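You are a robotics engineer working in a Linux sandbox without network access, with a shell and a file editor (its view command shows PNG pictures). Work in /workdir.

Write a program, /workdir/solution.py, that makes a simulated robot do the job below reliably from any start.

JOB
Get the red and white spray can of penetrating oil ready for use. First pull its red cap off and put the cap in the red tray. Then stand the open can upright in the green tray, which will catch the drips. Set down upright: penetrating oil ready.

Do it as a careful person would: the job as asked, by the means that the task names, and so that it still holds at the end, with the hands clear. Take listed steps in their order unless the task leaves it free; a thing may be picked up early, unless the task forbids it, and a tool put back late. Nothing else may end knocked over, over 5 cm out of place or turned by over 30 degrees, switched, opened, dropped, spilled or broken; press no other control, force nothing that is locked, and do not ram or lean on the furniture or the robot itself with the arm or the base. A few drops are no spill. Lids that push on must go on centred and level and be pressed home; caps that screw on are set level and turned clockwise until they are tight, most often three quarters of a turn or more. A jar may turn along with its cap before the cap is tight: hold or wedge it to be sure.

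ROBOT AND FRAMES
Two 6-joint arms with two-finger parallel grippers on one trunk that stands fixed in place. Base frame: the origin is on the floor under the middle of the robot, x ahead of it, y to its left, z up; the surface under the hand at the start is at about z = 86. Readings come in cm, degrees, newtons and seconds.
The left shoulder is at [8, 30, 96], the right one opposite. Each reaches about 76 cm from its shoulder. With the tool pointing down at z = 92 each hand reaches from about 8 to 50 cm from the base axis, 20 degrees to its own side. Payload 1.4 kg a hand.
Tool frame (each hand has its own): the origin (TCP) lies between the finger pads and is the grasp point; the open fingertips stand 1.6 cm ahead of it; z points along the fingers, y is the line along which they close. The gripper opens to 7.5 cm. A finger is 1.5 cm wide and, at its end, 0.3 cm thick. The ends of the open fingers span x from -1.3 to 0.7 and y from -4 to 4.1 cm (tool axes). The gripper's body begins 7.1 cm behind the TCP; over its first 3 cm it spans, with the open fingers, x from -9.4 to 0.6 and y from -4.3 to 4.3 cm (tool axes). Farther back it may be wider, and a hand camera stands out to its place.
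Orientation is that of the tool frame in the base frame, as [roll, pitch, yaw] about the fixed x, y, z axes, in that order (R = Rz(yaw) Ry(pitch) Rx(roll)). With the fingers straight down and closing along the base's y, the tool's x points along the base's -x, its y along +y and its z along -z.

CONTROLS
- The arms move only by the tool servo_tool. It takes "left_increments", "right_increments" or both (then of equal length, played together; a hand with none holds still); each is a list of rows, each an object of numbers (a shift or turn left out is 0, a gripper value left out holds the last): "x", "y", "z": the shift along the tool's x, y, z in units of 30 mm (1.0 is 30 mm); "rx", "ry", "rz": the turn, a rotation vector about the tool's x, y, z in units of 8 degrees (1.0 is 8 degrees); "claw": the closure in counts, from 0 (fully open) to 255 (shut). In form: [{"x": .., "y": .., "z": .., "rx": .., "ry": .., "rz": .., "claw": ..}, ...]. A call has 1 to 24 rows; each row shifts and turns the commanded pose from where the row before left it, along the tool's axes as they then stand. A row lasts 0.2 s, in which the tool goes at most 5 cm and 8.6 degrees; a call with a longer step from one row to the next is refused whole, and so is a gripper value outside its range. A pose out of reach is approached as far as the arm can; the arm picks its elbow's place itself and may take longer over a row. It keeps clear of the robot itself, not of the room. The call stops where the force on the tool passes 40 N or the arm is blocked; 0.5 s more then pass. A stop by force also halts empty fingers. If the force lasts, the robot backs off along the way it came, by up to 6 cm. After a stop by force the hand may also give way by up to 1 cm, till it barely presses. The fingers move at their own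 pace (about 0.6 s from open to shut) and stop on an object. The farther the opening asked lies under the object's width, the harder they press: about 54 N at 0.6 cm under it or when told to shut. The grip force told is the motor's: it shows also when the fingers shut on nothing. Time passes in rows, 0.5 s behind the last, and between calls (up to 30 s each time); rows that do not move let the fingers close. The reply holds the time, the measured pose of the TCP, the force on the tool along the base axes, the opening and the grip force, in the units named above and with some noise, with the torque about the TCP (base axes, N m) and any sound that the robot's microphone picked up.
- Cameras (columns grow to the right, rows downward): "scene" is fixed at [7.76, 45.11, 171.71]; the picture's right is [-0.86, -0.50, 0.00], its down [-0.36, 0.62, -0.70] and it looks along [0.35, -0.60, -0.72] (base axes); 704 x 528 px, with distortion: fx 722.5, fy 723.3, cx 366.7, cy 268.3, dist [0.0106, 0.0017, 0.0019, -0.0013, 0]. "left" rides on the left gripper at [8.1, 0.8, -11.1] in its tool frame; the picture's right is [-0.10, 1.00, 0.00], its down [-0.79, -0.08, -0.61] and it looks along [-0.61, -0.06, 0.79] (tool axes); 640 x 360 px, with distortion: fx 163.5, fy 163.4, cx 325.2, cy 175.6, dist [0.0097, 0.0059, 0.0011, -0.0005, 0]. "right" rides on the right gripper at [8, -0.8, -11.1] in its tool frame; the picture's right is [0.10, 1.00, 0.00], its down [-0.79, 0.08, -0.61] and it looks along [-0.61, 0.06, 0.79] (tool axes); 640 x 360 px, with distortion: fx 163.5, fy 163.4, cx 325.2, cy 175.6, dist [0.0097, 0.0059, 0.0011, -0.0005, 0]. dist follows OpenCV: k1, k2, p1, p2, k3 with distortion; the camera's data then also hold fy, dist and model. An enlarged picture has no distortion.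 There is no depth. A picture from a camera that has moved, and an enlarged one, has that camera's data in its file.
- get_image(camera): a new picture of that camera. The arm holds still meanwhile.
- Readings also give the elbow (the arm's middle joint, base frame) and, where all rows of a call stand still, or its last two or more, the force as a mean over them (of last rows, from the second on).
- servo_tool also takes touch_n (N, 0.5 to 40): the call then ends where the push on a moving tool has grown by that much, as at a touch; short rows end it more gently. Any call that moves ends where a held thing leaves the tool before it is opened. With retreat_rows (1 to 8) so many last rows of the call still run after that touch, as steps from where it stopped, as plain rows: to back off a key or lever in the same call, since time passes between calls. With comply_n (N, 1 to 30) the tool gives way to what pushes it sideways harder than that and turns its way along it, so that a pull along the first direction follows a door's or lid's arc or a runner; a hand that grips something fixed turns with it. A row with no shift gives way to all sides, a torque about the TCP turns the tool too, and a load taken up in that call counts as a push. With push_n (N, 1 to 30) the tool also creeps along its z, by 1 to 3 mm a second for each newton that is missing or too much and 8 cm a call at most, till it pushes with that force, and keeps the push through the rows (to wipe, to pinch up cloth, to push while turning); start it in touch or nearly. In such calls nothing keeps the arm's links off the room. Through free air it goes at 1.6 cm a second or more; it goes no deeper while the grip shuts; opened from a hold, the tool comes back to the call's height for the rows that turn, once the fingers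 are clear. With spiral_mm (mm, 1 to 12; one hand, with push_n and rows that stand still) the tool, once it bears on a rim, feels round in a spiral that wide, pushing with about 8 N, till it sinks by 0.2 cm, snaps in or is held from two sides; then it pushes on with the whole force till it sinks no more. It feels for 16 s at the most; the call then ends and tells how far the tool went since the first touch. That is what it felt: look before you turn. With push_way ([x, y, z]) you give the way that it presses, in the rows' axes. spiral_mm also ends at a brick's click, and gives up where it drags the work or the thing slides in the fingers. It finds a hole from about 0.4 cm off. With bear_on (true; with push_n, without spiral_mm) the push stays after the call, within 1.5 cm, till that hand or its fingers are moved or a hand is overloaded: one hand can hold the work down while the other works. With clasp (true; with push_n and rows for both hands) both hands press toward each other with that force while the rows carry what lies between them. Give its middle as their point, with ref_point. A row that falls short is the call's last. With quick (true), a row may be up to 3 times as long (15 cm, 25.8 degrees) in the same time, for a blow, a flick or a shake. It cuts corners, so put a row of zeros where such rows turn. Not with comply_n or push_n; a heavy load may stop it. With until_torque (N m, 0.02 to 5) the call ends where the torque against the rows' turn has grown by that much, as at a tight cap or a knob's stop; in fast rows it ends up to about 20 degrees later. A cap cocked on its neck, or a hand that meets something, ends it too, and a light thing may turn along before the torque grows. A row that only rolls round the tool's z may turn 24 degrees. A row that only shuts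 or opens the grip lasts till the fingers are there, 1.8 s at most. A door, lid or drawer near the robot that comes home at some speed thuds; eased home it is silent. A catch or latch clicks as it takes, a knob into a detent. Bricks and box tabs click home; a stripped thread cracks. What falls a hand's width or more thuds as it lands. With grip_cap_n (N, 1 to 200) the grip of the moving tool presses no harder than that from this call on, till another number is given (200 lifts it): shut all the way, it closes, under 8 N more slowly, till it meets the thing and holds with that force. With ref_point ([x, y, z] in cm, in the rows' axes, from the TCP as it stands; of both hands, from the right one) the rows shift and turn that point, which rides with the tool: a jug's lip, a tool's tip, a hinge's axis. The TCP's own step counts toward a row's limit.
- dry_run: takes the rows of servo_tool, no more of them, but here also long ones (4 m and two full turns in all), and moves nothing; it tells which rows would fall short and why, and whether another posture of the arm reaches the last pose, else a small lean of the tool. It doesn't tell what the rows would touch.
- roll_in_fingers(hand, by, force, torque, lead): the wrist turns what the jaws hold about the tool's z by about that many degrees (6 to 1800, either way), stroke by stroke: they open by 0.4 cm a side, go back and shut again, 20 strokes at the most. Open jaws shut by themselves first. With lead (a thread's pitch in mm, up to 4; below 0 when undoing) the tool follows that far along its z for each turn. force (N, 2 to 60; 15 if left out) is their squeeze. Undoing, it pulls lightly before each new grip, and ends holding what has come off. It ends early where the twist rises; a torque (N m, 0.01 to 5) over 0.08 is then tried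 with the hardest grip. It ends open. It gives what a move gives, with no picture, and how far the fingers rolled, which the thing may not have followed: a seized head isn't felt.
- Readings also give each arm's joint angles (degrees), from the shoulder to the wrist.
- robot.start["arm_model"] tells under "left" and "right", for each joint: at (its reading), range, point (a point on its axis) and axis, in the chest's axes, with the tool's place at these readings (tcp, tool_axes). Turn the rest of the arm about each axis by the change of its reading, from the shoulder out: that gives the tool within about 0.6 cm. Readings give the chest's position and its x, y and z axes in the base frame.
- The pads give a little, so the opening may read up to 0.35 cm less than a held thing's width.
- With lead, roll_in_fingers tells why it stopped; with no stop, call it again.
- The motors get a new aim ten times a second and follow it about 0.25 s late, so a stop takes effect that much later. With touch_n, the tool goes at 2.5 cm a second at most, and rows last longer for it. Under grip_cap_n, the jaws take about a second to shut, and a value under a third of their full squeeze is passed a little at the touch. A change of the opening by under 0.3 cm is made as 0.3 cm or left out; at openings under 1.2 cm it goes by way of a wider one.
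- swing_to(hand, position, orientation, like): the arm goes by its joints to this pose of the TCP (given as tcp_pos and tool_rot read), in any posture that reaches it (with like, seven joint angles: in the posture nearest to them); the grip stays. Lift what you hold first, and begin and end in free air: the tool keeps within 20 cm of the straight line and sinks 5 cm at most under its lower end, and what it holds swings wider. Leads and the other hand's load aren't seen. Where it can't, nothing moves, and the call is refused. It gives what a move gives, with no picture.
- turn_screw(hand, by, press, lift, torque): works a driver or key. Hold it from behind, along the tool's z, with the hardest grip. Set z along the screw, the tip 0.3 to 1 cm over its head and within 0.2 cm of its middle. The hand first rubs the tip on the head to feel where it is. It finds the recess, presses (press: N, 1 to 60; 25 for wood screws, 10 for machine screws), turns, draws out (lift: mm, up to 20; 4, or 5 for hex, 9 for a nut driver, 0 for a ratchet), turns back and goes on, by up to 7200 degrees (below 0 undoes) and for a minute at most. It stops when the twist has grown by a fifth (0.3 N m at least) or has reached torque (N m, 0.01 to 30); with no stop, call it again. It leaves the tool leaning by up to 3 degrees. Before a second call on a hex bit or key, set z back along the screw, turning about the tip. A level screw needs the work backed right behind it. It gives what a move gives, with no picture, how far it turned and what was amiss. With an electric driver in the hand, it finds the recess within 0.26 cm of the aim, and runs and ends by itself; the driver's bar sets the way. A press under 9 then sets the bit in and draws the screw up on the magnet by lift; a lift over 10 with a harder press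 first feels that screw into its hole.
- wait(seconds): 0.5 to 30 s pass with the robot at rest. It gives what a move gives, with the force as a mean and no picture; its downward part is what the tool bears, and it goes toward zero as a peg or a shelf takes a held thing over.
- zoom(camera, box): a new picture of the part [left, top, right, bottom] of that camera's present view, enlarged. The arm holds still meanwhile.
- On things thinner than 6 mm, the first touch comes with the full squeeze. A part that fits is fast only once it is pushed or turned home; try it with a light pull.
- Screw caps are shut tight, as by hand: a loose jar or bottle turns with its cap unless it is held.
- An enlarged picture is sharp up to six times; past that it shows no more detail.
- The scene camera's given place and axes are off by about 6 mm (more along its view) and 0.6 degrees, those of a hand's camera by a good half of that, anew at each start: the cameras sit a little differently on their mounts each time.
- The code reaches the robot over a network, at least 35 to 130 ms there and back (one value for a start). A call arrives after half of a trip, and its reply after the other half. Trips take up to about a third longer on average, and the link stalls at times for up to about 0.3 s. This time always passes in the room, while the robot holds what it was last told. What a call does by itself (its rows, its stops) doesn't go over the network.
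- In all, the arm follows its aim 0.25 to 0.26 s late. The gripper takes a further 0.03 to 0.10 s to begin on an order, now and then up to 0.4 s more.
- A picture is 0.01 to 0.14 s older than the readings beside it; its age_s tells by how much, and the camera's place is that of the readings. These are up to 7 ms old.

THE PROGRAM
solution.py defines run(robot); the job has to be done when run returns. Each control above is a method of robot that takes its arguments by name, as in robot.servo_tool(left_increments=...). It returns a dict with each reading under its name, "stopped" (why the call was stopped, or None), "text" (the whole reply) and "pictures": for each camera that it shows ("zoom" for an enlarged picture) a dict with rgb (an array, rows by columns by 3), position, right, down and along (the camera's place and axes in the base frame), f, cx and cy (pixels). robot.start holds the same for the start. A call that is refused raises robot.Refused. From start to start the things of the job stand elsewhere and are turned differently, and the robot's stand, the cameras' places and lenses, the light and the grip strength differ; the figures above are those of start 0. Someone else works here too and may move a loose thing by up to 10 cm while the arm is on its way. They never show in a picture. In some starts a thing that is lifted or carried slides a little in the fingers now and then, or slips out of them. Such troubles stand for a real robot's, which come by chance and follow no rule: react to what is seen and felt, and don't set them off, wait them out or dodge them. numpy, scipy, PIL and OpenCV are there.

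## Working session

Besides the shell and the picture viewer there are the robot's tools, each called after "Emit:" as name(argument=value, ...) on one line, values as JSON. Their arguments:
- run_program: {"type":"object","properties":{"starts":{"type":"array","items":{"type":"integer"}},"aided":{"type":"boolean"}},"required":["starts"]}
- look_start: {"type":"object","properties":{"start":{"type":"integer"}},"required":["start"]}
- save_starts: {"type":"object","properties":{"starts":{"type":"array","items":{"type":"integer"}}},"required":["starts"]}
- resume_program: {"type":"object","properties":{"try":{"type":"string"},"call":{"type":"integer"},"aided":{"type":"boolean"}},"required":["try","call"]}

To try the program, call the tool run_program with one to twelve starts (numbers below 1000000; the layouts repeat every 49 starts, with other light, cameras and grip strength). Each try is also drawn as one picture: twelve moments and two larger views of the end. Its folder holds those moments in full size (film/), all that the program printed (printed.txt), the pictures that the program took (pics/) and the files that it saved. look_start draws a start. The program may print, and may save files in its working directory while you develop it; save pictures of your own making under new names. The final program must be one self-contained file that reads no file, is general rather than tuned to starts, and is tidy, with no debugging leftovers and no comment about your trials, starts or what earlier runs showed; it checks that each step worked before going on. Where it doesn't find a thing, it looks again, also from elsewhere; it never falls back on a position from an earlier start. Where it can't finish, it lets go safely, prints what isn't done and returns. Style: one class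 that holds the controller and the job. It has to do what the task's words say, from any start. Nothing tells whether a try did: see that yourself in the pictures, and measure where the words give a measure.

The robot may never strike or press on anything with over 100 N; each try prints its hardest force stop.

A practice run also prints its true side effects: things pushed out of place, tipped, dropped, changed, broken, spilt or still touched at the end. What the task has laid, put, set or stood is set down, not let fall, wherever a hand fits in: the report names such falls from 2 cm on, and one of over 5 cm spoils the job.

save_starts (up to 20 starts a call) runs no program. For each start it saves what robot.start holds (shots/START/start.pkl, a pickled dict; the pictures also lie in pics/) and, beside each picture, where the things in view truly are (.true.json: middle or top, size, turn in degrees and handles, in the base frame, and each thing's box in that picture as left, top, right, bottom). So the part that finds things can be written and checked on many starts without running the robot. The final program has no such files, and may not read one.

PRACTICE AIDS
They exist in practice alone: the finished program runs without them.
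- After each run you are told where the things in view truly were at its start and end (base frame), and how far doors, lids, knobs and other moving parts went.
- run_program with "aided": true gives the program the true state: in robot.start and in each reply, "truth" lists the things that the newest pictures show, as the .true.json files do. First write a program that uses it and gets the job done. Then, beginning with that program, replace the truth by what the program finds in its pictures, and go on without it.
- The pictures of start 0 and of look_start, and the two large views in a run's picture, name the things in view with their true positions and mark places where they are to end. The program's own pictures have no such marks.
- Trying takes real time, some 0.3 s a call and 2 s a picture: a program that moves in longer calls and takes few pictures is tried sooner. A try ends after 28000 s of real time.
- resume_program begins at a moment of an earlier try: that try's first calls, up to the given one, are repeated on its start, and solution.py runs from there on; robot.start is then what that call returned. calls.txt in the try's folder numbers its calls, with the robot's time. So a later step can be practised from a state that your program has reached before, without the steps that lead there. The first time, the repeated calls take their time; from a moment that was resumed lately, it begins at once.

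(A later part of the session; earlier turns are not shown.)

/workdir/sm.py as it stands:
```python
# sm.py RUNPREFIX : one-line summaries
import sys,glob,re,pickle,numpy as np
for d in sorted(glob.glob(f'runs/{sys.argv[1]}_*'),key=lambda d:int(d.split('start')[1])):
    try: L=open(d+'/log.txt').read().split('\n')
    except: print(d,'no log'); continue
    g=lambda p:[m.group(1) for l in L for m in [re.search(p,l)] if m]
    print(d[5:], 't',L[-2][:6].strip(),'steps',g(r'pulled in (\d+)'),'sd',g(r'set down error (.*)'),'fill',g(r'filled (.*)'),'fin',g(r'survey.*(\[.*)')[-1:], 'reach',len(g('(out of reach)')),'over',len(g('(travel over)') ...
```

View /workdir/runs/016_start22/film.png

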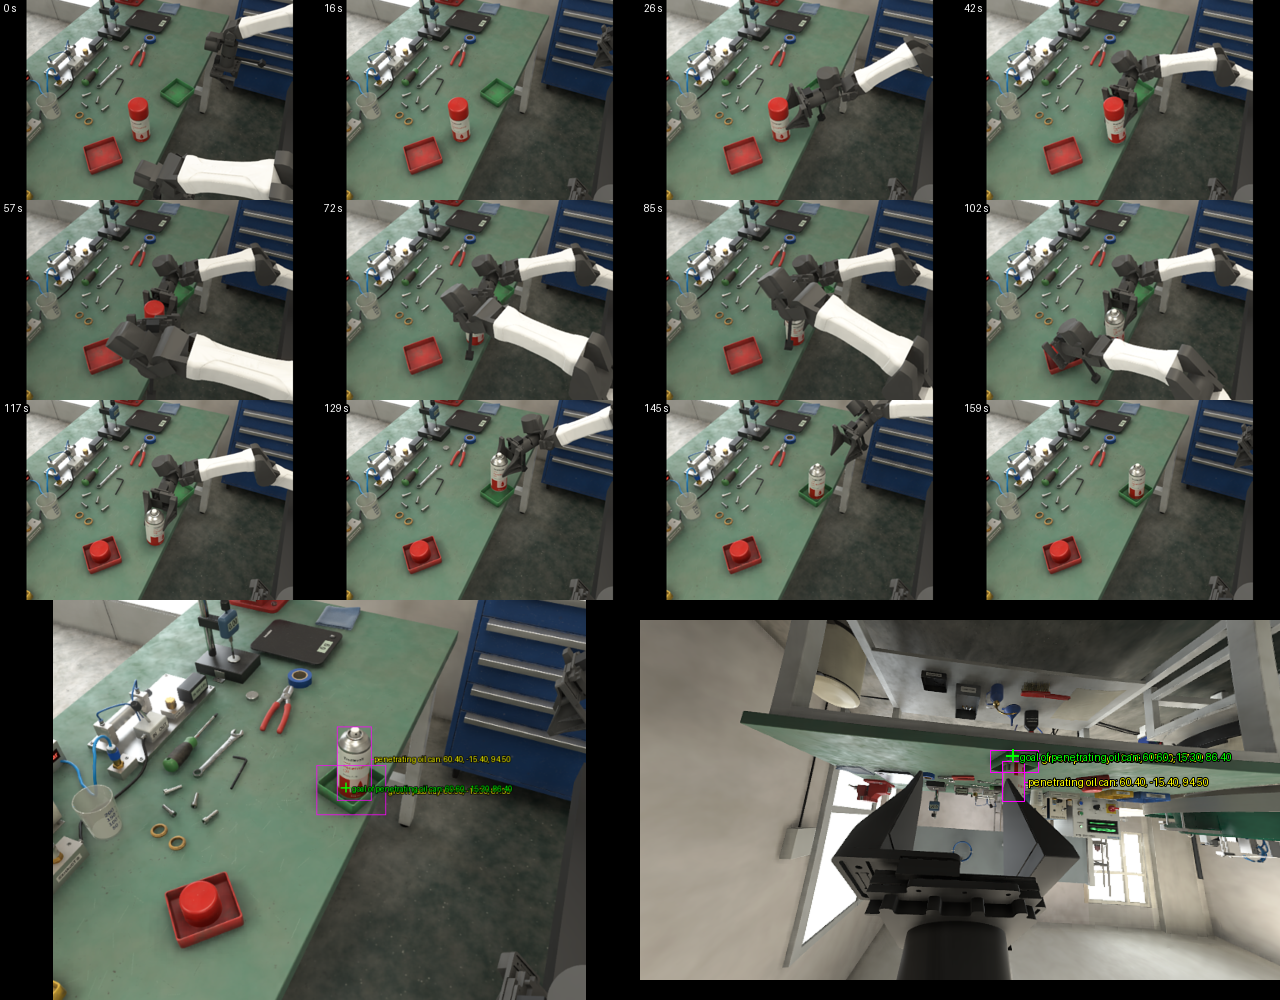

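Emit:
run_program(starts=[3,5,2,9,11,12,14,33], aided=true)

```text
start 3: the program ran to its end; ended at 207 s after 175 calls; force stops 0; side effects: none; picture: runs/017_start3/film.png
truly, at the start (base frame, cm): penetrating oil can middle [49.8, 3.2, 94.1], turned 36.0 degrees; reject tray top [57.2, 19.7, 86.4], turned -76.0 degrees; good tray top [53.3, -14.9, 86.4], turned 144.0 degrees; red reject tray middle [57.2, 19.7, 87.5], turned -76.0 degrees; green pass tray middle [53.3, -14.9, 87.5], turned 144.0 degrees; lid middle [49.8, 3.2, 101.3], turned 36.0 degrees; pliers middle [75.3, -23.2, 86.8], turned -80.0 degrees; scorched ring middle [76.0, 21.0, 86.3], turned -90.0 degrees; socket screw middle [73.5, 12.9, 86.5], turned -102.0 degrees; scorched ring middle [81.0, 19.8, 86.3], turned -90.0 degrees; socket screw middle [78.7, 10.4, 86.5], turned -66.0 degrees; socket screw middle [82.2, 14.8, 86.5], turned -21.0 degrees
truly, at the end (base frame, cm): penetrating oil can middle [53.7, -14.2, 94.5], turned 37.0 degrees; reject tray top [57.5, 19.3, 86.4], turned -76.0 degrees; good tray top [53.8, -14.4, 86.4], turned 143.0 degrees; lid middle [57.7, 19.1, 88.7], turned 81.0 degrees; red reject tray middle [57.5, 19.3, 87.5], turned -76.0 degrees; green pass tray middle [53.8, -14.4, 87.5], turned 143.0 degrees
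Setback: the load has slid in the right hand.
Setback: the load has slid in the right hand.
Penetrating oil ready.

start 5: the program ran to its end; ended at 179 s after 146 calls; force stops 0; side effects: none; picture: runs/017_start5/film.png
truly, at the start (base frame, cm): penetrating oil can middle [44.7, 3.0, 94.1], turned -98.0 degrees; good tray top [40.7, -19.4, 86.4], turned 32.0 degrees; green pass tray middle [40.7, -19.4, 87.5], turned 32.0 degrees; red reject tray middle [57.9, 21.2, 87.5], turned 100.0 degrees; lid middle [44.7, 3.0, 101.3], turned -98.0 degrees; scorched ring middle [66.0, 11.0, 86.3], turned -90.0 degrees; pliers middle [65.3, -33.2, 86.8], turned -80.0 degrees; yellow clip tray middle [70.0, 47.0, 87.5], turned -90.0 degrees; socket screw middle [63.5, 2.9, 86.5], turned -102.0 degrees; scorched ring middle [71.0, 9.8, 86.3], turned -90.0 degrees; hex key middle [66.0, -10.0, 86.2], turned -82.0 degrees; spring clip middle [73.6, 49.7, 86.6], turned -88.0 degrees; insulating tape middle [67.0, -46.0, 86.9], turned -90.0 degrees; socket screw middle [72.2, 4.8, 86.5], turned -21.0 degrees; socket screw middle [68.7, 0.4, 86.5], turned -66.0 degrees; air silencer middle [82.0, 33.0, 91.0], turned -90.0 degrees
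truly, at the end (base frame, cm): penetrating oil can middle [42.0, -18.8, 94.5], turned -49.0 degrees; reject tray top [58.5, 20.9, 86.4], turned 100.0 degrees; good tray top [42.0, -18.9, 86.4], turned 32.0 degrees; green pass tray middle [42.0, -18.9, 87.5], turned 32.0 degrees; lid middle [58.1, 21.3, 88.7], turned -35.0 degrees; red reject tray middle [58.5, 20.9, 87.5], turned 100.0 degrees; pliers middle [65.3, -33.2, 86.8], turned -80.0 degrees
truly, parts that move: clip feeder switch turns from -22 (shut) to 22 (open) degrees: -22 at the start, -22 to -22 on the way, -22 at the end; clip feeder speed dial turns from -120 (shut) to 120 (open) degrees: 0 at the start, 0 to 0 on the way, 0 at the end; ring feeder switch turns from -22 (shut) to 22 (open) degrees: -22 at the start, -22 to -22 on the way, -22 at the end
Setback: the load has slid in the right hand.
Penetrating oil ready.

start 2: the program ran to its end; ended at 193 s after 163 calls; force stops 0; side effects: none; picture: runs/017_start2/film.png
truly, at the start (base frame, cm): penetrating oil can middle [63.5, -1.2, 94.1], turned -123.0 degrees; reject tray top [46.9, 31.5, 86.4], turned 67.0 degrees; good tray top [50.0, -14.0, 86.4], turned -33.0 degrees; red reject tray middle [46.9, 31.5, 87.5], turned 67.0 degrees; green pass tray middle [50.0, -14.0, 87.5], turned -33.0 degrees; pliers middle [70.3, -28.2, 86.8], turned -80.0 degrees; insulating tape middle [72.0, -41.0, 86.9], turned -90.0 degrees; hex key middle [71.0, -5.0, 86.2], turned -82.0 degrees; lid middle [63.5, -1.2, 101.3], turned -123.0 degrees; steel setting disc middle [80.0, -30.0, 86.5], turned -90.0 degrees; spanner middle [77.0, -9.0, 86.4], turned -94.0 degrees; scorched ring middle [71.0, 16.0, 86.3],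 turned -90.0 degrees; socket screw middle [68.5, 7.9, 86.5], turned -102.0 degrees; parts scale tare button middle [71.4, -61.5, 87.9], slid to -0.0 (shut 0.0, open 0.2)
truly, at the end (base frame, cm): penetrating oil can middle [51.1, -14.4, 94.5], turned -79.0 degrees; reject tray top [47.6, 31.1, 86.4], turned 67.0 degrees; good tray top [51.1, -13.9, 86.4], turned -33.0 degrees; lid middle [48.2, 31.1, 88.7], turned -12.0 degrees; red reject tray middle [47.6, 31.1, 87.5], turned 67.0 degrees; green pass tray middle [51.1, -13.9, 87.5], turned -33.0 degrees
truly, parts that move: parts scale tare button slides from 0 (shut) to 2 (open) mm: -0 at the start, -0 to -0 on the way, -0 at the end
Setback: the load has slid in the right hand.
Penetrating oil ready.

start 9: the program ran to its end; ended at 178 s after 150 calls; force stops 0; side effects: none; picture: runs/017_start9/film.png
truly, at the start (base frame, cm): penetrating oil can middle [53.3, 5.0, 94.1], turned 63.0 degrees; reject tray top [51.2, 29.3, 86.4], turned 63.0 degrees; good tray top [59.7, -27.0, 86.4], turned 86.0 degrees; red reject tray middle [51.2, 29.3, 87.5], turned 63.0 degrees; green pass tray middle [59.7, -27.0, 87.5], turned 86.0 degrees; pliers middle [70.3, -33.2, 86.8], turned -80.0 degrees; lid middle [53.3, 5.0, 101.3], turned 63.0 degrees; hex key middle [71.0, -10.0, 86.2], turned -82.0 degrees; insulating tape middle [72.0, -46.0, 86.9], turned -90.0 degrees; scorched ring middle [71.0, 11.0, 86.3], turned -90.0 degrees; yellow clip tray middle [75.0, 47.0, 87.5], turned -90.0 degrees; socket screw middle [68.5, 2.9, 86.5], turned -102.0 degrees; spanner middle [77.0, -14.0, 86.4], turned -94.0 degrees; steel setting disc middle [80.0, -35.0, 86.5], turned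 -90.0 degrees; scorched ring middle [76.0, 9.8, 86.3], turned -90.0 degrees; spring clip middle [78.6, 45.1, 86.6], turned 86.0 degrees
truly, at the end (base frame, cm): penetrating oil can middle [60.1, -26.7, 94.5], turned 18.0 degrees; reject tray top [52.5, 29.0, 86.4], turned 62.0 degrees; good tray top [60.2, -26.8, 86.4], turned 86.0 degrees; lid middle [53.6, 28.8, 88.7], turned 82.0 degrees; red reject tray middle [52.5, 29.0, 87.5], turned 62.0 degrees; green pass tray middle [60.2, -26.8, 87.5], turned 86.0 degrees
truly, parts that move: gauge plunger slides from 0 (shut) to 40 (open) mm: -0 at the start, -0 to -0 on the way, -0 at the end; throttle knob turns from -90 (shut) to 90 (open) degrees: 90 at the start, 90 to 90 on the way, 90 at the end; parts scale tare button slides from 0 (shut) to 2 (open) mm: -0 at the start, -0 to -0 on the way, -0 at the end
Setback: the load has slid in the right hand.
Penetrating oil ready.

start 11: the program ran to its end; ended at 145 s after 121 calls; force stops 0; side effects: none; picture: runs/017_start11/film.png
truly, at the start (base frame, cm): penetrating oil can middle [51.8, -2.0, 94.1], turned -3.0 degrees; reject tray top [56.5, 21.7, 86.4], turned -21.0 degrees; good tray top [45.7, -23.1, 86.4], turned 0.0 degrees; green pass tray middle [45.7, -23.1, 87.5], turned 0.0 degrees; red reject tray middle [56.5, 21.7, 87.5], turned -21.0 degrees; scorched ring middle [71.0, 16.0, 86.3], turned -90.0 degrees; socket screw middle [68.5, 7.9, 86.5], turned -102.0 degrees; lid middle [51.8, -2.0, 101.3], turned -3.0 degrees; pliers middle [70.3, -28.2, 86.8], turned -80.0 degrees; socket screw middle [73.7, 5.4, 86.5], turned -66.0 degrees; yellow clip tray middle [75.0, 52.0, 87.5], turned -90.0 degrees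; socket screw middle [77.2, 9.8, 86.5], turned -21.0 degrees; insulating tape middle [72.0, -41.0, 86.9], turned -90.0 degrees
truly, at the end (base frame, cm): penetrating oil can middle [46.4, -23.0, 94.5], turned 2.0 degrees; reject tray top [57.0, 21.3, 86.4], turned -21.0 degrees; good tray top [46.8, -22.7, 86.4], turned -1.0 degrees; green pass tray middle [46.8, -22.7, 87.5], turned -1.0 degrees; lid middle [56.4, 20.9, 88.7], turned 73.0 degrees; red reject tray middle [57.0, 21.3, 87.5], turned -21.0 degrees
truly, parts that move: hand valve lever turns from -20 (shut) to 20 (open) degrees: -20 at the start, -20 to -20 on the way, -20 at the end
Penetrating oil ready.

start 12: the program ran to its end; ended at 154 s after 124 calls; force stops 0; side effects: none; picture: runs/017_start12/film.png
truly, at the start (base frame, cm): penetrating oil can middle [48.9, 8.7, 94.1], turned -10.0 degrees; reject tray top [54.2, 26.9, 86.4], turned -24.0 degrees; good tray top [45.9, -3.8, 86.4], turned 103.0 degrees; red reject tray middle [54.2, 26.9, 87.5], turned -24.0 degrees; pliers middle [60.3, -28.2, 86.8], turned -80.0 degrees; scorched ring middle [61.0, 16.0, 86.3], turned -90.0 degrees; lid middle [48.9, 8.7, 101.3], turned -10.0 degrees; green pass tray middle [45.9, -3.8, 87.5], turned 103.0 degrees; socket screw middle [58.5, 7.9, 86.5], turned -102.0 degrees; spring clip middle [61.5, 49.6, 86.6], turned -85.0 degrees; scorched ring middle [66.0, 14.8, 86.3], turned -90.0 degrees; steel setting disc middle [70.0, -30.0, 86.5], turned -90.0 degrees; spring clip middle [63.2, 49.8, 86.6], turned 88.0 degrees; hex key middle [61.0, -5.0, 86.2], turned -82.0 degrees; spring clip middle [65.0, 50.0, 86.6], turned -92.0 degrees; spring clip middle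 [61.4, 54.5, 86.6], turned 91.0 degrees
truly, at the end (base frame, cm): penetrating oil can middle [46.4, -3.6, 94.5], turned 45.0 degrees; reject tray top [54.5, 26.8, 86.4], turned -24.0 degrees; good tray top [46.3, -3.5, 86.4], turned 103.0 degrees; lid middle [55.3, 26.6, 88.7], turned 90.0 degrees; red reject tray middle [54.5, 26.8, 87.5], turned -24.0 degrees; pliers middle [60.3, -28.2, 86.8], turned -80.0 degrees; green pass tray middle [46.3, -3.5, 87.5], turned 103.0 degrees; insulating tape middle [62.0, -41.0, 86.9], turned -90.0 degrees; scorched ring middle [61.0, 16.0, 86.3], turned -90.0 degrees; spring clip middle [61.5, 49.6, 86.6], turned -85.0 degrees; socket screw middle [58.5, 7.9, 86.5], turned -102.0 degrees; spring clip middle [63.2, 49.8, 86.6], turned 88.0 degrees
truly, parts that move: parts scale tare button slides from 0 (shut) to 2 (open) mm: -0 at the start, -0 to -0 on the way, -0 at the end; gauge plunger slides from 0 (shut) to 40 (open) mm: -0 at the start, -0 to -0 on the way, -0 at the end; hand valve lever turns from -20 (shut) to 20 (open) degrees: -20 at the start, -20 to -20 on the way, -20 at the end
Penetrating oil ready.

start 14: the program ran to its end; ended at 402 s after 312 calls; force stops 0; side effects: none; picture: runs/017_start14/film.png
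truly, at the start (base frame, cm): penetrating oil can middle [55.9, -7.1, 94.1], turned 80.0 degrees; reject tray top [51.6, 22.1, 86.4], turned -87.0 degrees; good tray top [40.8, -20.9, 86.4], turned -59.0 degrees; green pass tray middle [40.8, -20.9, 87.5], turned -59.0 degrees; red reject tray middle [51.6, 22.1, 87.5], turned -87.0 degrees; yellow clip tray middle [70.0, 42.0, 87.5], turned -90.0 degrees; pliers middle [65.3, -38.2, 86.8], turned -80.0 degrees; scorched ring middle [66.0, 6.0, 86.3], turned -90.0 degrees; lid middle [55.9, -7.1, 101.3], turned 80.0 degrees; hex key middle [66.0, -15.0, 86.2], turned -82.0 degrees; socket screw middle [63.5, -2.1, 86.5], turned -102.0 degrees; scorched ring middle [71.0, 4.8, 86.3], turned -90.0 degrees; blue ring tray middle [70.0, 57.0, 87.7], turned -90.0 degrees; insulating tape middle [67.0, -51.0, 86.9], turned -90.0 degrees; spanner middle [72.0, -19.0, 86.4], turned -94.0 degrees; seal ring middle [72.3, 56.9, 86.7], turned -80.0 degrees
truly, at the end (base frame, cm): penetrating oil can middle [47.0, 3.5, 94.1], turned -129.0 degrees; reject tray top [51.6, 22.4, 86.4], turned -85.0 degrees; good tray top [40.8, -20.9, 86.4], turned -59.0 degrees; green pass tray middle [40.8, -20.9, 87.5], turned -59.0 degrees; red reject tray middle [51.6, 22.4, 87.5], turned -85.0 degrees; pliers middle [65.3, -38.2, 86.8], turned -80.0 degrees
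Setback: the load has slid in the right hand.
Setback: the left hand has lost its load.
Setback: the can has been moved.
Setback: the can has been moved.
Setback: the can has been moved.
Setback: the can has been moved.
Setback: the right hand has lost its load.
Setback: the cap is not where it was.
Setback: the cap is not where it was.
Setback: the cap is not where it was.
Not done: the cap is not in the red tray; the can does not stand in the green tray.

start 33: the program ran to its end; ended at 150 s after 121 calls; force stops 0; side effects: none; picture: runs/017_start33/film.png
truly, at the start (base frame, cm): penetrating oil can middle [47.6, 4.6, 94.1], turned -140.0 degrees; reject tray top [50.1, 22.3, 86.4], turned -59.0 degrees; good tray top [40.2, -31.4, 86.4], turned -92.0 degrees; green pass tray middle [40.2, -31.4, 87.5], turned -92.0 degrees; red reject tray middle [50.1, 22.3, 87.5], turned -59.0 degrees; spring clip middle [66.5, 39.6, 86.6], turned -85.0 degrees; lid middle [47.6, 4.6, 101.3], turned -140.0 degrees; spring clip middle [68.2, 39.8, 86.6], turned 88.0 degrees; spring clip middle [66.4, 44.5, 86.6], turned 91.0 degrees; spring clip middle [70.0, 40.0, 86.6], turned -92.0 degrees; spring clip middle [68.2, 44.5, 86.6], turned -89.0 degrees; yellow clip tray middle [70.0, 42.0, 87.5], turned -90.0 degrees; spring clip middle [71.8, 39.8, 86.6], turned -87.0 degrees; spring clip middle [70.0, 44.7, 86.6], turned -85.0 degrees; pliers middle [65.3, -38.2, 86.8], turned -80.0 degrees; spring clip middle [71.8, 44.2, 86.6], turned 91.0 degrees
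truly, at the end (base frame, cm): penetrating oil can middle [40.8, -31.4, 94.5], turned 176.0 degrees; reject tray top [50.6, 22.0, 86.4], turned -59.0 degrees; good tray top [40.9, -31.1, 86.4], turned -92.0 degrees; green pass tray middle [40.9, -31.1, 87.5], turned -92.0 degrees; lid middle [51.0, 21.7, 88.7], turned -107.0 degrees; red reject tray middle [50.6, 22.0, 87.5], turned -59.0 degrees; pliers middle [65.3, -38.2, 86.8], turned -80.0 degrees; spring clip middle [66.5, 39.6, 86.6], turned -85.0 degrees
Penetrating oil ready.
```

```bash
cd /workdir && python sm.py 017 | cut -c1-330; n=$(grep -n "SETBACK" runs/017_start14/log.txt | sed -n 2p | cut -d: -f1); grep -n SETBACK runs/017_start14/log.txt; cut -c1-200 runs/017_start14/log.txt | sed -n "$((n-32)),$((n+30))p"
```

```text
017_start2 t 192.8 steps ['7'] sd ['[ 0.57 -0.01 -0.19]', '[ 0.9  -0.22  0.07]', '[ 1.19  0.12 -0.06]'] fill ['0.32', '0.33'] fin ['[-0.35  0.52  0.  ]'] reach 0 over 0 ['the load has slid in the right hand']
017_start3 t 206.6 steps ['2'] sd ['[0.05 0.36 0.95]', '[ 0.65 -0.52  0.27]', '[0.53 0.6  0.37]'] fill ['0.55', '0.54'] fin ['[ 0.37 -0.06 -0.  ]'] reach 0 over 0 ['the load has slid in the right hand', 'the load has slid in the right hand']
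017_start5 t 178.6 steps ['3'] sd ['[-0.14  0.38 -0.12]', '[ 0.98 -0.16  1.  ]', '[ 1.53  0.75 -0.16]'] fill ['0.21', '0.21', '0.21'] fin ['[ 0.12 -0.24 -0.  ]'] reach 0 over 1 ['the load has slid in the right hand']
017_start9 t 177.5 steps ['6'] sd ['[0.14 0.53 0.22]', '[ 1.42 -0.53  0.57]', '[ 0.46  0.14 -0.24]'] fill ['0.21', '0.21'] fin ['[0.04 0.21 0.  ]'] reach 0 over 0 ['the load has slid in the right hand']
017_start11 t 144.7 steps ['3'] sd ['[0.26 0.57 0.85]', '[ 0.92 -0.42  0.44]', '[1.25 0.54 0.19]'] fill ['0.33', '0.38'] fin ['[-0.61 -0.47  0.  ]'] reach 0 over 1 
017_start12 t 154.1 steps ['4'] sd ['[0.37 0.51 0.25]', '[ 0.99 -0.1   0.68]', '[ 0.46  0.25 -0.12]'] fill ['0.42', '0.43'] fin ['[ 0.   -0.06  0.  ]'] reach 3 over 0 
017_start14 t 401.8 steps ['7'] sd ['[ 0.6   0.2  -0.36]', '[ 0.08  0.23 -0.24]'] fill [] fin ['[ 18.2  -18.05   0.  ]'] reach 11 over 7 ['the load has slid in the right hand', 'the left hand has lost its load', 'the can has been moved', 'the can has been moved', 'the can has been moved', 'the can has been moved', 'the right han
017_start33 t 149.9 steps ['3'] sd ['[ 0.09  0.46 -0.05]', '[ 0.92 -0.18  0.16]', '[ 0.9   0.18 -0.05]'] fill ['0.38', '0.38'] fin ['[-0.3   0.35 -0.  ]'] reach 0 over 0 
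42:  35.3 SETBACK the load has slid in the right hand
147: 125.9 SETBACK the left hand has lost its load
174: 161.8 SETBACK the can has been moved
190: 177.4 SETBACK the can has been moved
218: 198.7 SETBACK the can has been moved
306: 261.6 SETBACK the can has been moved
357: 313.9 SETBACK the right hand has lost its load
383: 343.5 SETBACK the cap is not where it was
407: 366.8 SETBACK the cap is not where it was
430: 388.4 SETBACK the cap is not where it was
  99.2 c80 l [ 44.9    8.96 105.35] h-84 p34 r-2 e[-0.29 -0.12  0.32] F[-4. -0. -2.] gap 7.49 g0  
  99.2   #29 left can [45.68  1.47 86.08] up [2.  0.7] seen 0.83 score None err [-0.62 -0.63 -0.02] tilt 2
  99.2 stage 7 error [-0.13  0.57 -0.62]
 100.9 c82 l [ 45.74   6.09 102.86] h-83 p34 r-1 e[ 0.03 -0.06  0.42] F[-1.  1.  1.] gap 7.49 g0  
 100.9   #30 left can [45.82  1.75 85.89] up [2.2 0.3] seen 0.77 score None err [-0.48 -0.35 -0.21] tilt 2
 100.9 stage 4 error [-0.18  0.22 -0.58]
 102.3 c84 l [ 45.85   4.59 101.22] h-83 p36 r-3 e[-0.26  0.08 -0.55] F[-4.  2. -3.] gap 7.49 g0  
 102.3   #31 left can [45.96  1.87 85.92] up [2.4 0.1] seen 0.73 score None err [-0.34 -0.23 -0.18] tilt 2
 102.3 stage 2.2 error [0.06 0.42 0.61]
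 103.6 c86 l [ 46.32   4.49 101.76] h-83 p35 r-2 e[ 0.03 -0.1  -0.06] F[-2.  0. -1.] gap 7.49 g0  
 103.6   #32 left can [45.97  2.07 85.91] up [ 2.3 -0.1] seen 0.66 score None err [-0.33 -0.03 -0.19] tilt 2
 103.6 stage 2.2 error [-0.22 -0.    0.05]
 105.0 c88 l [ 46.56   3.5  102.  ] h-83 p35 r-2 e[0.11 0.08 0.19] F[-5.  2. -2.] gap 7.49 g0  
 105.0   #33 left can [45.95  2.1  85.88] up [ 2.4 -0.4] seen 0.69 score None err [-0.35 -0.   -0.22] tilt 2
 105.0 stage 0.9 error [ 0.12 -0.14 -0.22]
 106.4 c90 l [ 46.45   2.57 101.63] h-83 p36 r-2 e[-0.09  0.1  -0.14] F[-5.  2. -2.] gap 7.49 g0  
 106.4   #34 left can [45.98  2.18 85.83] up [ 2.5 -0.6] seen 0.69 score None err [-0.32  0.08 -0.27] tilt 2
 106.4 stage 0 error [0.07 0.15 0.1 ]
 108.7 c92 l [ 46.6    2.56 101.63] h-83 p36 r-2 F[-6.  2.  1.] gap 6.44 g33  
 110.0 c93 l [ 46.67   2.58 101.7 ] h-83 p37 r-2 e[ 0.07  0.02 -0.93] L[-0.22 -0.01  0.93] F[-7.  1. -4.] gap 6.44 g33  
 111.4 c94 r [46.08  2.42 95.34] h99 p6 r-2 e[0.   0.16 1.23] L[-0.16 -0.36 -4.11] F[ 0. -1. 11.] gap 6.47 g57  
 112.6 c95 l [ 46.72   2.7  101.75] h-83 p37 r-3 e[ 0.12  0.14 -0.95] L[-0.35 -0.15  1.88] F[-7.  2. -6.] gap 6.44 g32  
 114.0 c96 r [46.09  2.44 95.26] h98 p6 r-2 e[0.01 0.18 1.21] L[-0.18 -0.55 -5.33] F[-2. -0. 13.] gap 6.47 g57  
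 115.2 c97 l [ 46.79   2.77 101.78] h-83 p37 r-2 e[ 0.19  0.21 -0.97] L[-0.55 -0.36  2.85] F[ 4. -0. -2.] gap 6.44 g32  
 116.5 c98 l [ 46.71   2.66 101.8 ] h-83 p37 r-2 e[ 0.11  0.1  -0.98] L[-0.66 -0.46  3.83] F[-1.  1. -8.] gap 6.44 g32  
 117.7 c99 l [ 46.72   2.71 101.85] h-82 p37 r-2 e[ 0.12  0.15 -0.95] L[-0.78 -0.61  4.78] F[11. -1. -5.] gap 6.44 g31  
 118.9 c100 l [ 46.76   2.73 101.88] h-82 p37 r-3 e[ 0.16  0.17 -0.97] L[-0.94 -0.78  5.75] F[ 4. -1. -8.] gap 6.44 g32  
 120.9 c101 r [46.06  2.52 95.14] h99 p6 r-2 e[-0.02  0.26  1.18] L[-0.15 -0.81 -6.51] F[-2. -1. 15.] gap 6.47 g57  ['heard: pop']
 122.4 c102 l [ 46.3    2.5  108.62] h-83 p35 r-2 e[-0.3  -0.06  1.06] L[-0.1   0.13  0.01] F[-5.  0. -3.] gap 5.69 g31  
 122.4 pulled in 7 steps
 123.7 c103 l [ 46.67   2.52 107.57] h-83 p36 r-1 e[ 0.07 -0.04  0.44] L[-0.17  0.17 -0.43] F[-3.  1. -1.] gap 5.69 g31  
 125.9 c104 r [46.01  2.52 95.52] h99 p6 r-2 L[ 0.05  0.01 -0.38] F[-3. -0.  1.] gap 6.47 g57  
 125.9 SETBACK the left hand has lost its load
 127.2 c105 l [ 46.98   2.43 107.52] h-82 p36 r-1 L[-0.31  0.08  0.04] F[-4.  2. -4.] gap 5.69 g32  
 128.6 c106 l [ 46.98   2.44 107.53] h-82 p36 r-1 F[-1.  1. -1.] gap 7.49 g0  
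 130.1 c107 l [ 46.79   2.72 109.88] h-82 p36 r-1 e[-0.12 -0.22  0.15] F[-6.  1. -3.] gap 7.49 g0  
 131.9 c108 l [ 46.8    5.76 109.77] h-82 p37 r-2 e[ 0.29 -0.15 -0.96] F[ 1. -0. -1.] gap 7.49 g0  
 133.1 c109 l [ 46.49   5.96 110.71] h-82 p36 r-2 e[-0.02  0.05 -0.02] F[ 1. -1. -2.] gap 7.49 g0  
 134.3 c110 l [ 45.63  11.63 113.95] h-82 p35 r1 e[-0.02 -0.72 -0.08] F[-5. -1. -5.] gap 7.49 g0  ['left hand out of reach, approached as far as the arm can: row 3 (row 3: joint 4 at its end (1 is at 
 138.6 c111 l [ 26.01  31.95 104.31] h-0 p44 r0 e[ 0.01 -0.05  0.31] F[0. 0. 2.] gap 7.49 g0  
 140.0 c112 r [46.55  2.92 95.44] h100 p7 r-1 L[-0.02 -0.02 -1.92] F[-4. -2.  5.] gap 6.47 g57  
 141.2 c113 r [46.58  2.87 95.56] h101 p7 r-1 L[-0.03  0.05 -0.12] F[-4. -0.  0.] gap 6.47 g57  
 142.4 c114 r [46.59  2.82 95.57] h101 p7 r-1 L[-0.01  0.05 -0.01] F[-5. -0. -1.] gap 6.47 g57  
 144.3 c115 r [46.57  2.85 95.57] h101 p7 r-1 F[0. 0. 0.] gap 7.49 g0  
 145.8 c116 r [46.67  2.47 96.43] h101 p7 r1 e[ 0.01  0.11 -1.34] F[-1.  1. -2.] gap 7.49 g0  
 147.0 c117 r [46.75  2.51 98.24] h101 p7 r-2 e[0.09 0.15 0.47] F[ 4.  0. -1.] gap 7.49 g0  
 148.6 c118 r [47.21 -0.71 99.25] h101 p7 r-2 e[-0.01 -0.12  0.48] F[-5.  2. -1.] gap 7.49 g0  
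 150.2 c119 r [ 48.71  -6.87 102.83] h101 p24 r-2 e[0.29 0.11 0.76] F[-10.   2.  -4.] gap 7.49 g0  
 155.2 c120 r [ 25.96 -32.04 104.73] h0 p46 r-1 e[-0.04 -0.04  0.73] F[0. 1. 2.] gap 7.49 g0  
 155.2   #35 scene open can [45.97  2.33 86.  ] up [ 0. -0.] seen 0.79 score 0.96 err [-0.73 -0.17 -0.  ]
 155.2   #35 scene red [50.89 22.09 86.  ] up [-0. -0.] seen 0.91 score 1.0 err [-0.71 -0.01 -0.  ]
 155.2   #35 scene green [ 39.94 -21.49  86.  ] up [-0. -0.] seen 0.99 score 1.0 err [-0.86 -0.59 -0.  ]
 155.2 survey capped True stowed False stood False [ 17.51 -17.24   0.  ]
 159.0 c122 r [37.15 -9.04 98.88] h49 p19 r2 e[-0.14 -0.66 -0.63] F[-3. -2. -0.] gap 7.49 g0  
 159.0   #36 scene red [50.89 22.09 86.  ] up [-0. -0.] seen 0.91 score 1.0 err [-0.71 -0.01 -0.  ]
 159.0   #36 scene green [ 39.94 -21.48  86.  ] up [-0. -0.] seen 0.98 score 1.0 err [-0.86 -0.58 -0.  ]
 159.0   #37 right can [45.86  4.71 87.14] up [-0.5 -0.4] seen 0.20 score 0.7 err [-0.84  2.21  1.14]
 161.8 c125 r [40.76 -0.94 98.32] h51 p13 r-1 e[-0.18  0.17  0.15] F[-1. -2.  0.] gap 7.49 g0  
 161.8   #38 right can [45.56  4.91 87.08] up [-1.2 -0. ] seen 0.14 score None err [-1.14  2.41  1.08]
 161.8 SETBACK the can has been moved
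 163.2 c127 r [40.76 -0.93 98.32] h51 p13 r-1 F[-1. -2.  0.] gap 7.49 g0  
 164.6 c128 r [ 40.55  -1.18 100.02] h51 p13 r-1 e[ 0.11  0.14 -0.5 ] F[ 1.  0. -2.] gap 7.49 g0  
 166.4 c129 r [ 38.85  -3.3  102.31] h51 p12 r-1 e[0.3  0.34 0.79] F[2. 3. 0.] gap 7.49 g0  
```

View /workdir/runs/017_start14/film.png

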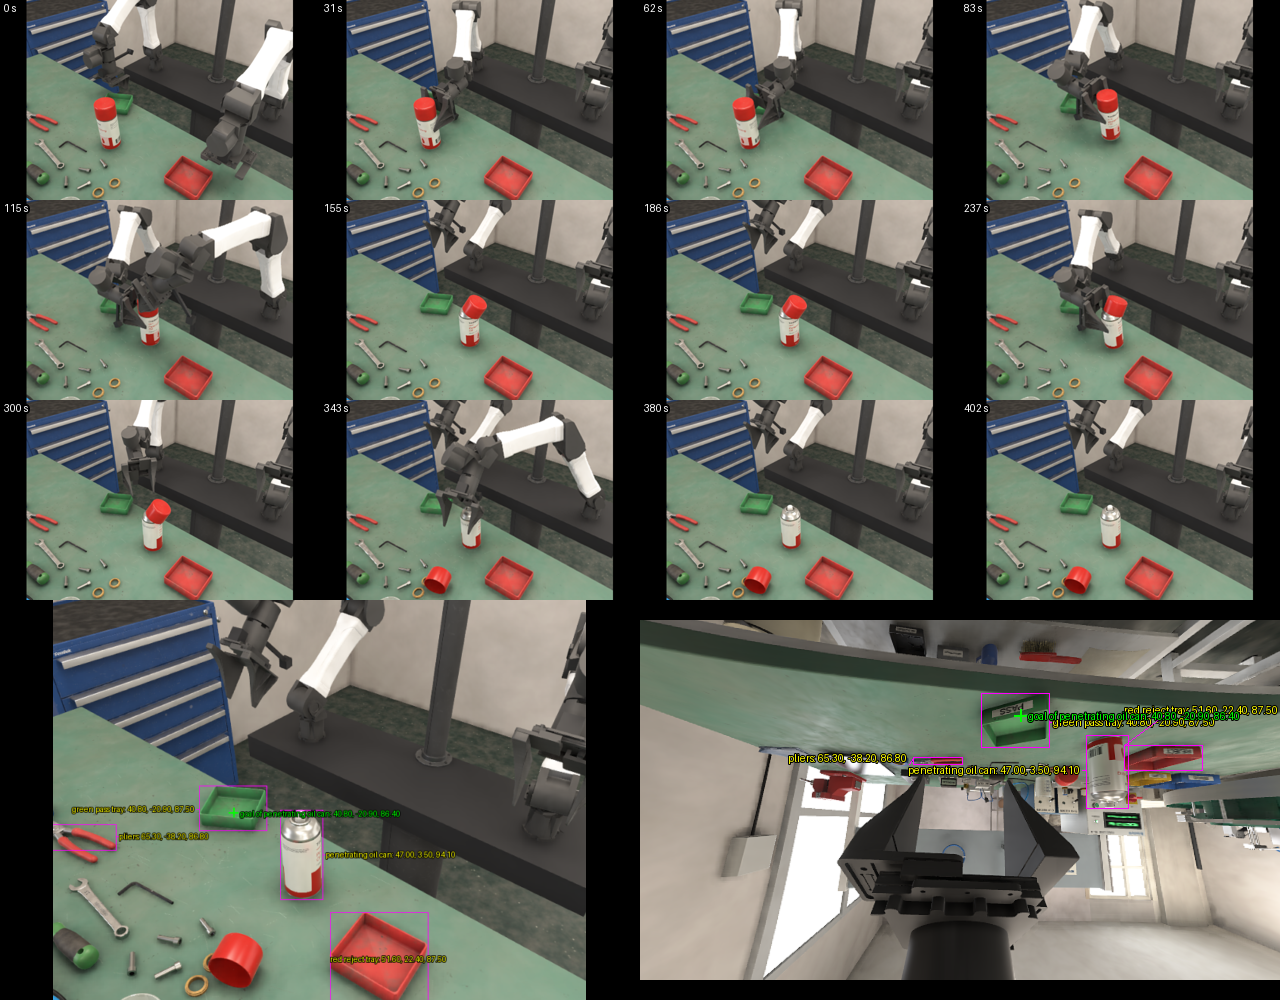

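```bash
cd /workdir && for d in runs/01[0-7]_start*; do echo -n "$d: "; grep -E "^ *[0-9.]+ c[0-9]+ l " $d/log.txt 2>/dev/null | grep -oE "gap [0-9.]+ g[0-9]+" | awk '$2<7.2{k=$2" "int(substr($3,2)/5)*5; if(k!=p) printf "%s/%s ",$2,$3; p=k}' | cut -c1-170; echo; done | grep -v '^$'; cut -c1-200 runs/017_start14/log.txt | sed -n "340,400p"
```

```text
runs/010_start1: 6.42/g31 
runs/010_start2: 6.48/g34 6.47/g33 6.41/g35 6.41/g34 6.41/g35 
runs/010_start22: 6.53/g34 6.5/g32 
runs/010_start3: 
runs/010_start4: 6.42/g32 
runs/010_start5: 6.49/g30 6.49/g29 5.82/g28 5.8/g27 5.78/g27 
runs/010_start6: 6.5/g31 
runs/010_start7: 6.48/g34 
runs/010_start8: 6.49/g34 6.49/g35 6.49/g34 
runs/011_start22: 
runs/012_start4: 
runs/013_start7: 
runs/014_start11: 
runs/014_start12: 
runs/014_start14: 
runs/014_start22: 
runs/014_start3: 
runs/014_start33: 
runs/014_start5: 
runs/014_start9: 
runs/015_start22: 6.5/g33 
runs/016_start22: 6.5/g32 
runs/017_start11: 6.45/g31 
runs/017_start12: 6.48/g34 6.48/g35 6.48/g33 
runs/017_start14: 6.44/g33 5.69/g31 
runs/017_start2: 6.51/g34 5.8/g32 
runs/017_start3: 6.49/g34 
runs/017_start33: 6.47/g33 
runs/017_start5: 6.43/g34 6.4/g32 
runs/017_start9: 6.49/g33 6.6/g1 5.85/g31 5.81/g30 5.78/g33 5.75/g33 
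 304.6 stage 4 error [-0.02  0.   -0.12]
 305.9 c244 r [45.59  2.88 95.62] h55 p5 r-1 e[ 0.01 -0.08  0.2 ] F[-3. -4.  1.] gap 7.49 g0  
 305.9   #80 right can [47.51  5.43 87.27] up [-2.9 -2.4] seen 0.27 score None err [0.01 0.83 1.27]
 305.9 stage 2.2 error [-0.04  0.04 -0.23]
 307.3 c246 r [46.41  4.04 95.78] h55 p5 r-1 e[0.13 0.1  0.31] F[-2. -3.  1.] gap 7.49 g0  
 307.3   #81 right can [47.47  5.5  87.23] up [-2.7 -2.3] seen 0.33 score None err [-0.03  0.9   1.23]
 307.3 stage 0.9 error [-0.11  0.1  -0.34]
 308.6 c248 r [46.74  4.82 95.57] h55 p5 r-1 e[-0.06  0.06  0.08] F[-3. -3.  1.] gap 7.49 g0  
 308.6   #82 right can [47.45  5.52 87.24] up [-2.7 -2.3] seen 0.28 score None err [-0.05  0.92  1.24]
 308.6 stage 0 error [-0.01 -0.06 -0.08]
 310.8 c250 r [46.75  4.83 95.52] h55 p5 r-1 F[-4. -3.  1.] gap 6.47 g57  
 310.8   #83 scene red [50.89 22.09 86.  ] up [-0. -0.] seen 0.91 score 1.0 err [-0.71 -0.01 -0.  ]
 310.8   #83 scene green [ 39.95 -21.48  86.  ] up [-0. -0.] seen 0.81 score 1.0 err [-0.85 -0.58 -0.  ]
 310.8   #83 scene can [46.77  4.49 86.  ] up [-0.  0.] seen 0.40 score 0.73 err [-0.73 -0.11 -0.  ]
 310.8 plan 9.0 8.3 pick 55.0 score 1.0 spot [46.77  4.49 86.  ] stay 1.0 right 97.0 left -83.0 left pitch 35.0
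 312.5 c252 r [46.25  4.37 96.1 ] h55 p12 r1 e[-0.5  -0.46 -4.12] L[0.49 0.45 4.17] F[ 1. -2. -6.] gap 6.47 g57  
 313.9 c253 r [ 47.49   5.27 103.12] h55 p1 r-2 e[0.74 0.44 2.9 ] L[-0.25  0.01  1.27] F[-1.  0. -3.] gap 1.87 g0  ['heard: thud', 'stopped in row 4 (right hand): the held thing left the tool; the com
 313.9 SETBACK the right hand has lost its load
 315.1 c254 r [ 47.5    5.22 103.01] h55 p1 r-2 L[-0.01  0.05  0.11] F[ 0. -0. -0.] gap 1.29 g57  
 316.7 c255 r [ 47.51   5.21 103.01] h55 p1 r-2 F[ 1. -0. -1.] gap 7.49 g0  
 318.1 c256 r [ 47.19   4.88 104.58] h55 p2 r-2 e[-0.03  0.08 -0.63] F[-0. -1. -4.] gap 7.49 g0  
 319.9 c257 r [ 45.58   2.55 107.01] h55 p1 r-3 e[0.08 0.2  0.8 ] F[ 3.  3. -2.] gap 7.49 g0  
 321.8 c258 r [ 41.61  -3.   108.68] h55 p25 r1 e[-0.15 -0.03 -0.83] F[ 1.  1. -1.] gap 7.49 g0  
 325.0 c259 r [ 26.23 -32.17 104.83] h-0 p44 r-0 e[ 0.23 -0.17  0.83] F[1. 2. 2.] gap 7.49 g0  
 325.0   #84 scene can [46.33  3.35 86.  ] up [-0.  0.] seen 0.42 score 0.54 err [-0.67 -0.15 -0.  ]
 325.0   #84 scene red [50.84 22.35 86.  ] up [-0. -0.] seen 0.92 score 1.0 err [-0.76 -0.05 -0.  ]
 325.0   #84 scene green [ 39.94 -21.48  86.  ] up [-0. -0.] seen 0.99 score 1.0 err [-0.86 -0.58 -0.  ]
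 327.9 c261 r [ 28.85 -24.23 106.39] h34 p51 r0 e[-0.15 -0.23 -0.61] F[-1. -1. -3.] gap 7.49 g0  
 330.2 c263 r [ 26.   -31.69 104.44] h1 p45 r0 e[0.   0.31 0.44] F[ 1. -2.  4.] gap 7.49 g0  
 330.2   #85 right can [52.8   9.89 82.17] up [-1.5 -2.2] seen 0.27 score 0.49 err [ 5.8   6.39 -3.83]
 332.8 c264 l [ 28.95  24.27 106.93] h-34 p50 r0 e[-0.05  0.27 -0.07] F[-1.  0. -3.] gap 7.49 g0  
 335.2 c266 l [ 25.95  31.74 104.22] h-1 p46 r-0 e[-0.05 -0.26  0.22] F[ 0. -1.  1.] gap 7.49 g0  
 335.2   #86 left can [46.58  0.29 83.19] up [2. 1.] seen 0.37 score 0.56 err [-0.42 -3.21 -2.81]
 335.2   #84 scene lying cap [65.35  7.76 86.  ] up [0. 0.] seen 0.75 score 1.0 err 
 335.2 survey capped False stowed False stood False [ 18.2  -18.06   0.  ]
 335.2 fetch lying cap pitch 42.0 heading 17.98661188171181 score -2.36
 335.2 travel over
 336.7 c267 l [ 26.1   31.81 109.27] h-1 p46 r-0 e[ 0.15  0.07 -0.33] F[-2. -1. -3.] gap 7.49 g0  
 340.0 c268 l [ 51.46   6.84 110.84] h17 p42 r-3 e[-2.11  2.44  1.24] F[-2.  2.  0.] gap 7.49 g0  ["left hand out of reach, approached as far as the arm can: row 12 (row 12: the arm can't take that po
 340.8 c269 l [ 51.68   6.68 110.21] h17 p43 r-3 e[-1.89  2.28  0.61] F[-1.  2. -0.] gap 7.49 g0  ["left hand out of reach, approached as far as the arm can: row 1 (row 1: the arm can't take that pose
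 341.7 c270 l [ 51.63   6.57 110.11] h17 p43 r-3 e[-1.94  2.17  0.51] F[-1.  2.  0.] gap 7.49 g0  ["left hand out of reach, approached as far as the arm can: row 1 (row 1: the arm can't take that pose
 343.5 c271 l [53.75  4.61 97.93] h18 p42 r-3 e[0.18 0.21 1.16] F[ 1. -0.  5.] gap 7.49 g0  
 343.5   #87 left lying cap [76.76  0.81 90.27] up [0.  2.2] seen 0.16 score 0.14 err [11.06 -6.99  3.37] tilt 90
 343.5 SETBACK the cap is not where it was
 344.9 c273 l [53.75  4.61 97.92] h18 p42 r-3 F[ 0. -2.  5.] gap 7.49 g0  
 346.3 c274 l [53.09  4.47 98.77] h18 p43 r-2 e[-0.19  0.02 -1.35] F[-4.  4. -2.] gap 7.49 g0  
 347.6 c275 l [53.22  4.38 99.12] h18 p43 r-3 e[-0.06 -0.07 -1.  ] F[-0.  0. -2.] gap 7.49 g0  
 348.9 c276 l [ 53.45   4.26 100.38] h18 p42 r-3 e[ 0.17 -0.19  0.26] F[ 5. -4.  1.] gap 7.49 g0  
 350.7 c277 l [ 50.68   3.48 101.13] h18 p42 r-4 e[ 0.25 -0.03  0.01] F[ 5. -4.  2.] gap 7.49 g0  
 352.1 c278 l [ 44.     1.3  104.49] h18 p42 r0 e[-0.26 -0.17  0.07] F[1. 0. 0.] gap 7.49 g0  
 352.1 travel over
 353.4 c279 l [ 43.71   1.61 110.29] h18 p42 r-1 e[-0.29  0.31  0.69] F[-0.  0. -0.] gap 7.49 g0  
 356.8 c280 l [ 26.35  31.65 110.24] h1 p45 r1 e[ 0.35 -0.35  0.64] F[ 1. -2.  2.] gap 7.49 g0  
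 358.2 c281 l [ 25.53  32.03 103.84] h-0 p46 r-0 e[-0.47  0.03 -0.16] F[ 1. -2.  3.] gap 7.49 g0  
 358.2   #88 scene open can [46.34  3.35 86.  ] up [-0.  0.] seen 0.88 score 0.95 err [-0.66 -0.15 -0.  ]
 358.2   #88 scene red [50.84 22.35 86.  ] up [-0. -0.] seen 0.90 score 1.0 err [-0.76 -0.05 -0.  ]
 358.2   #88 scene green [ 39.94 -21.48  86.  ] up [-0. -0.] seen 1.00 score 1.0 err [-0.86 -0.58 -0.  ]
 358.2   #88 scene lying cap [65.36  7.74 86.  ] up [0. 0.] seen 0.75 score 1.0 err 
 358.2 survey capped False stowed False stood False [ 18.22 -18.05   0.  ]
 358.2 fetch lying cap pitch 42.0 heading 17.92157676697596 score -2.36
 358.2 travel over
```

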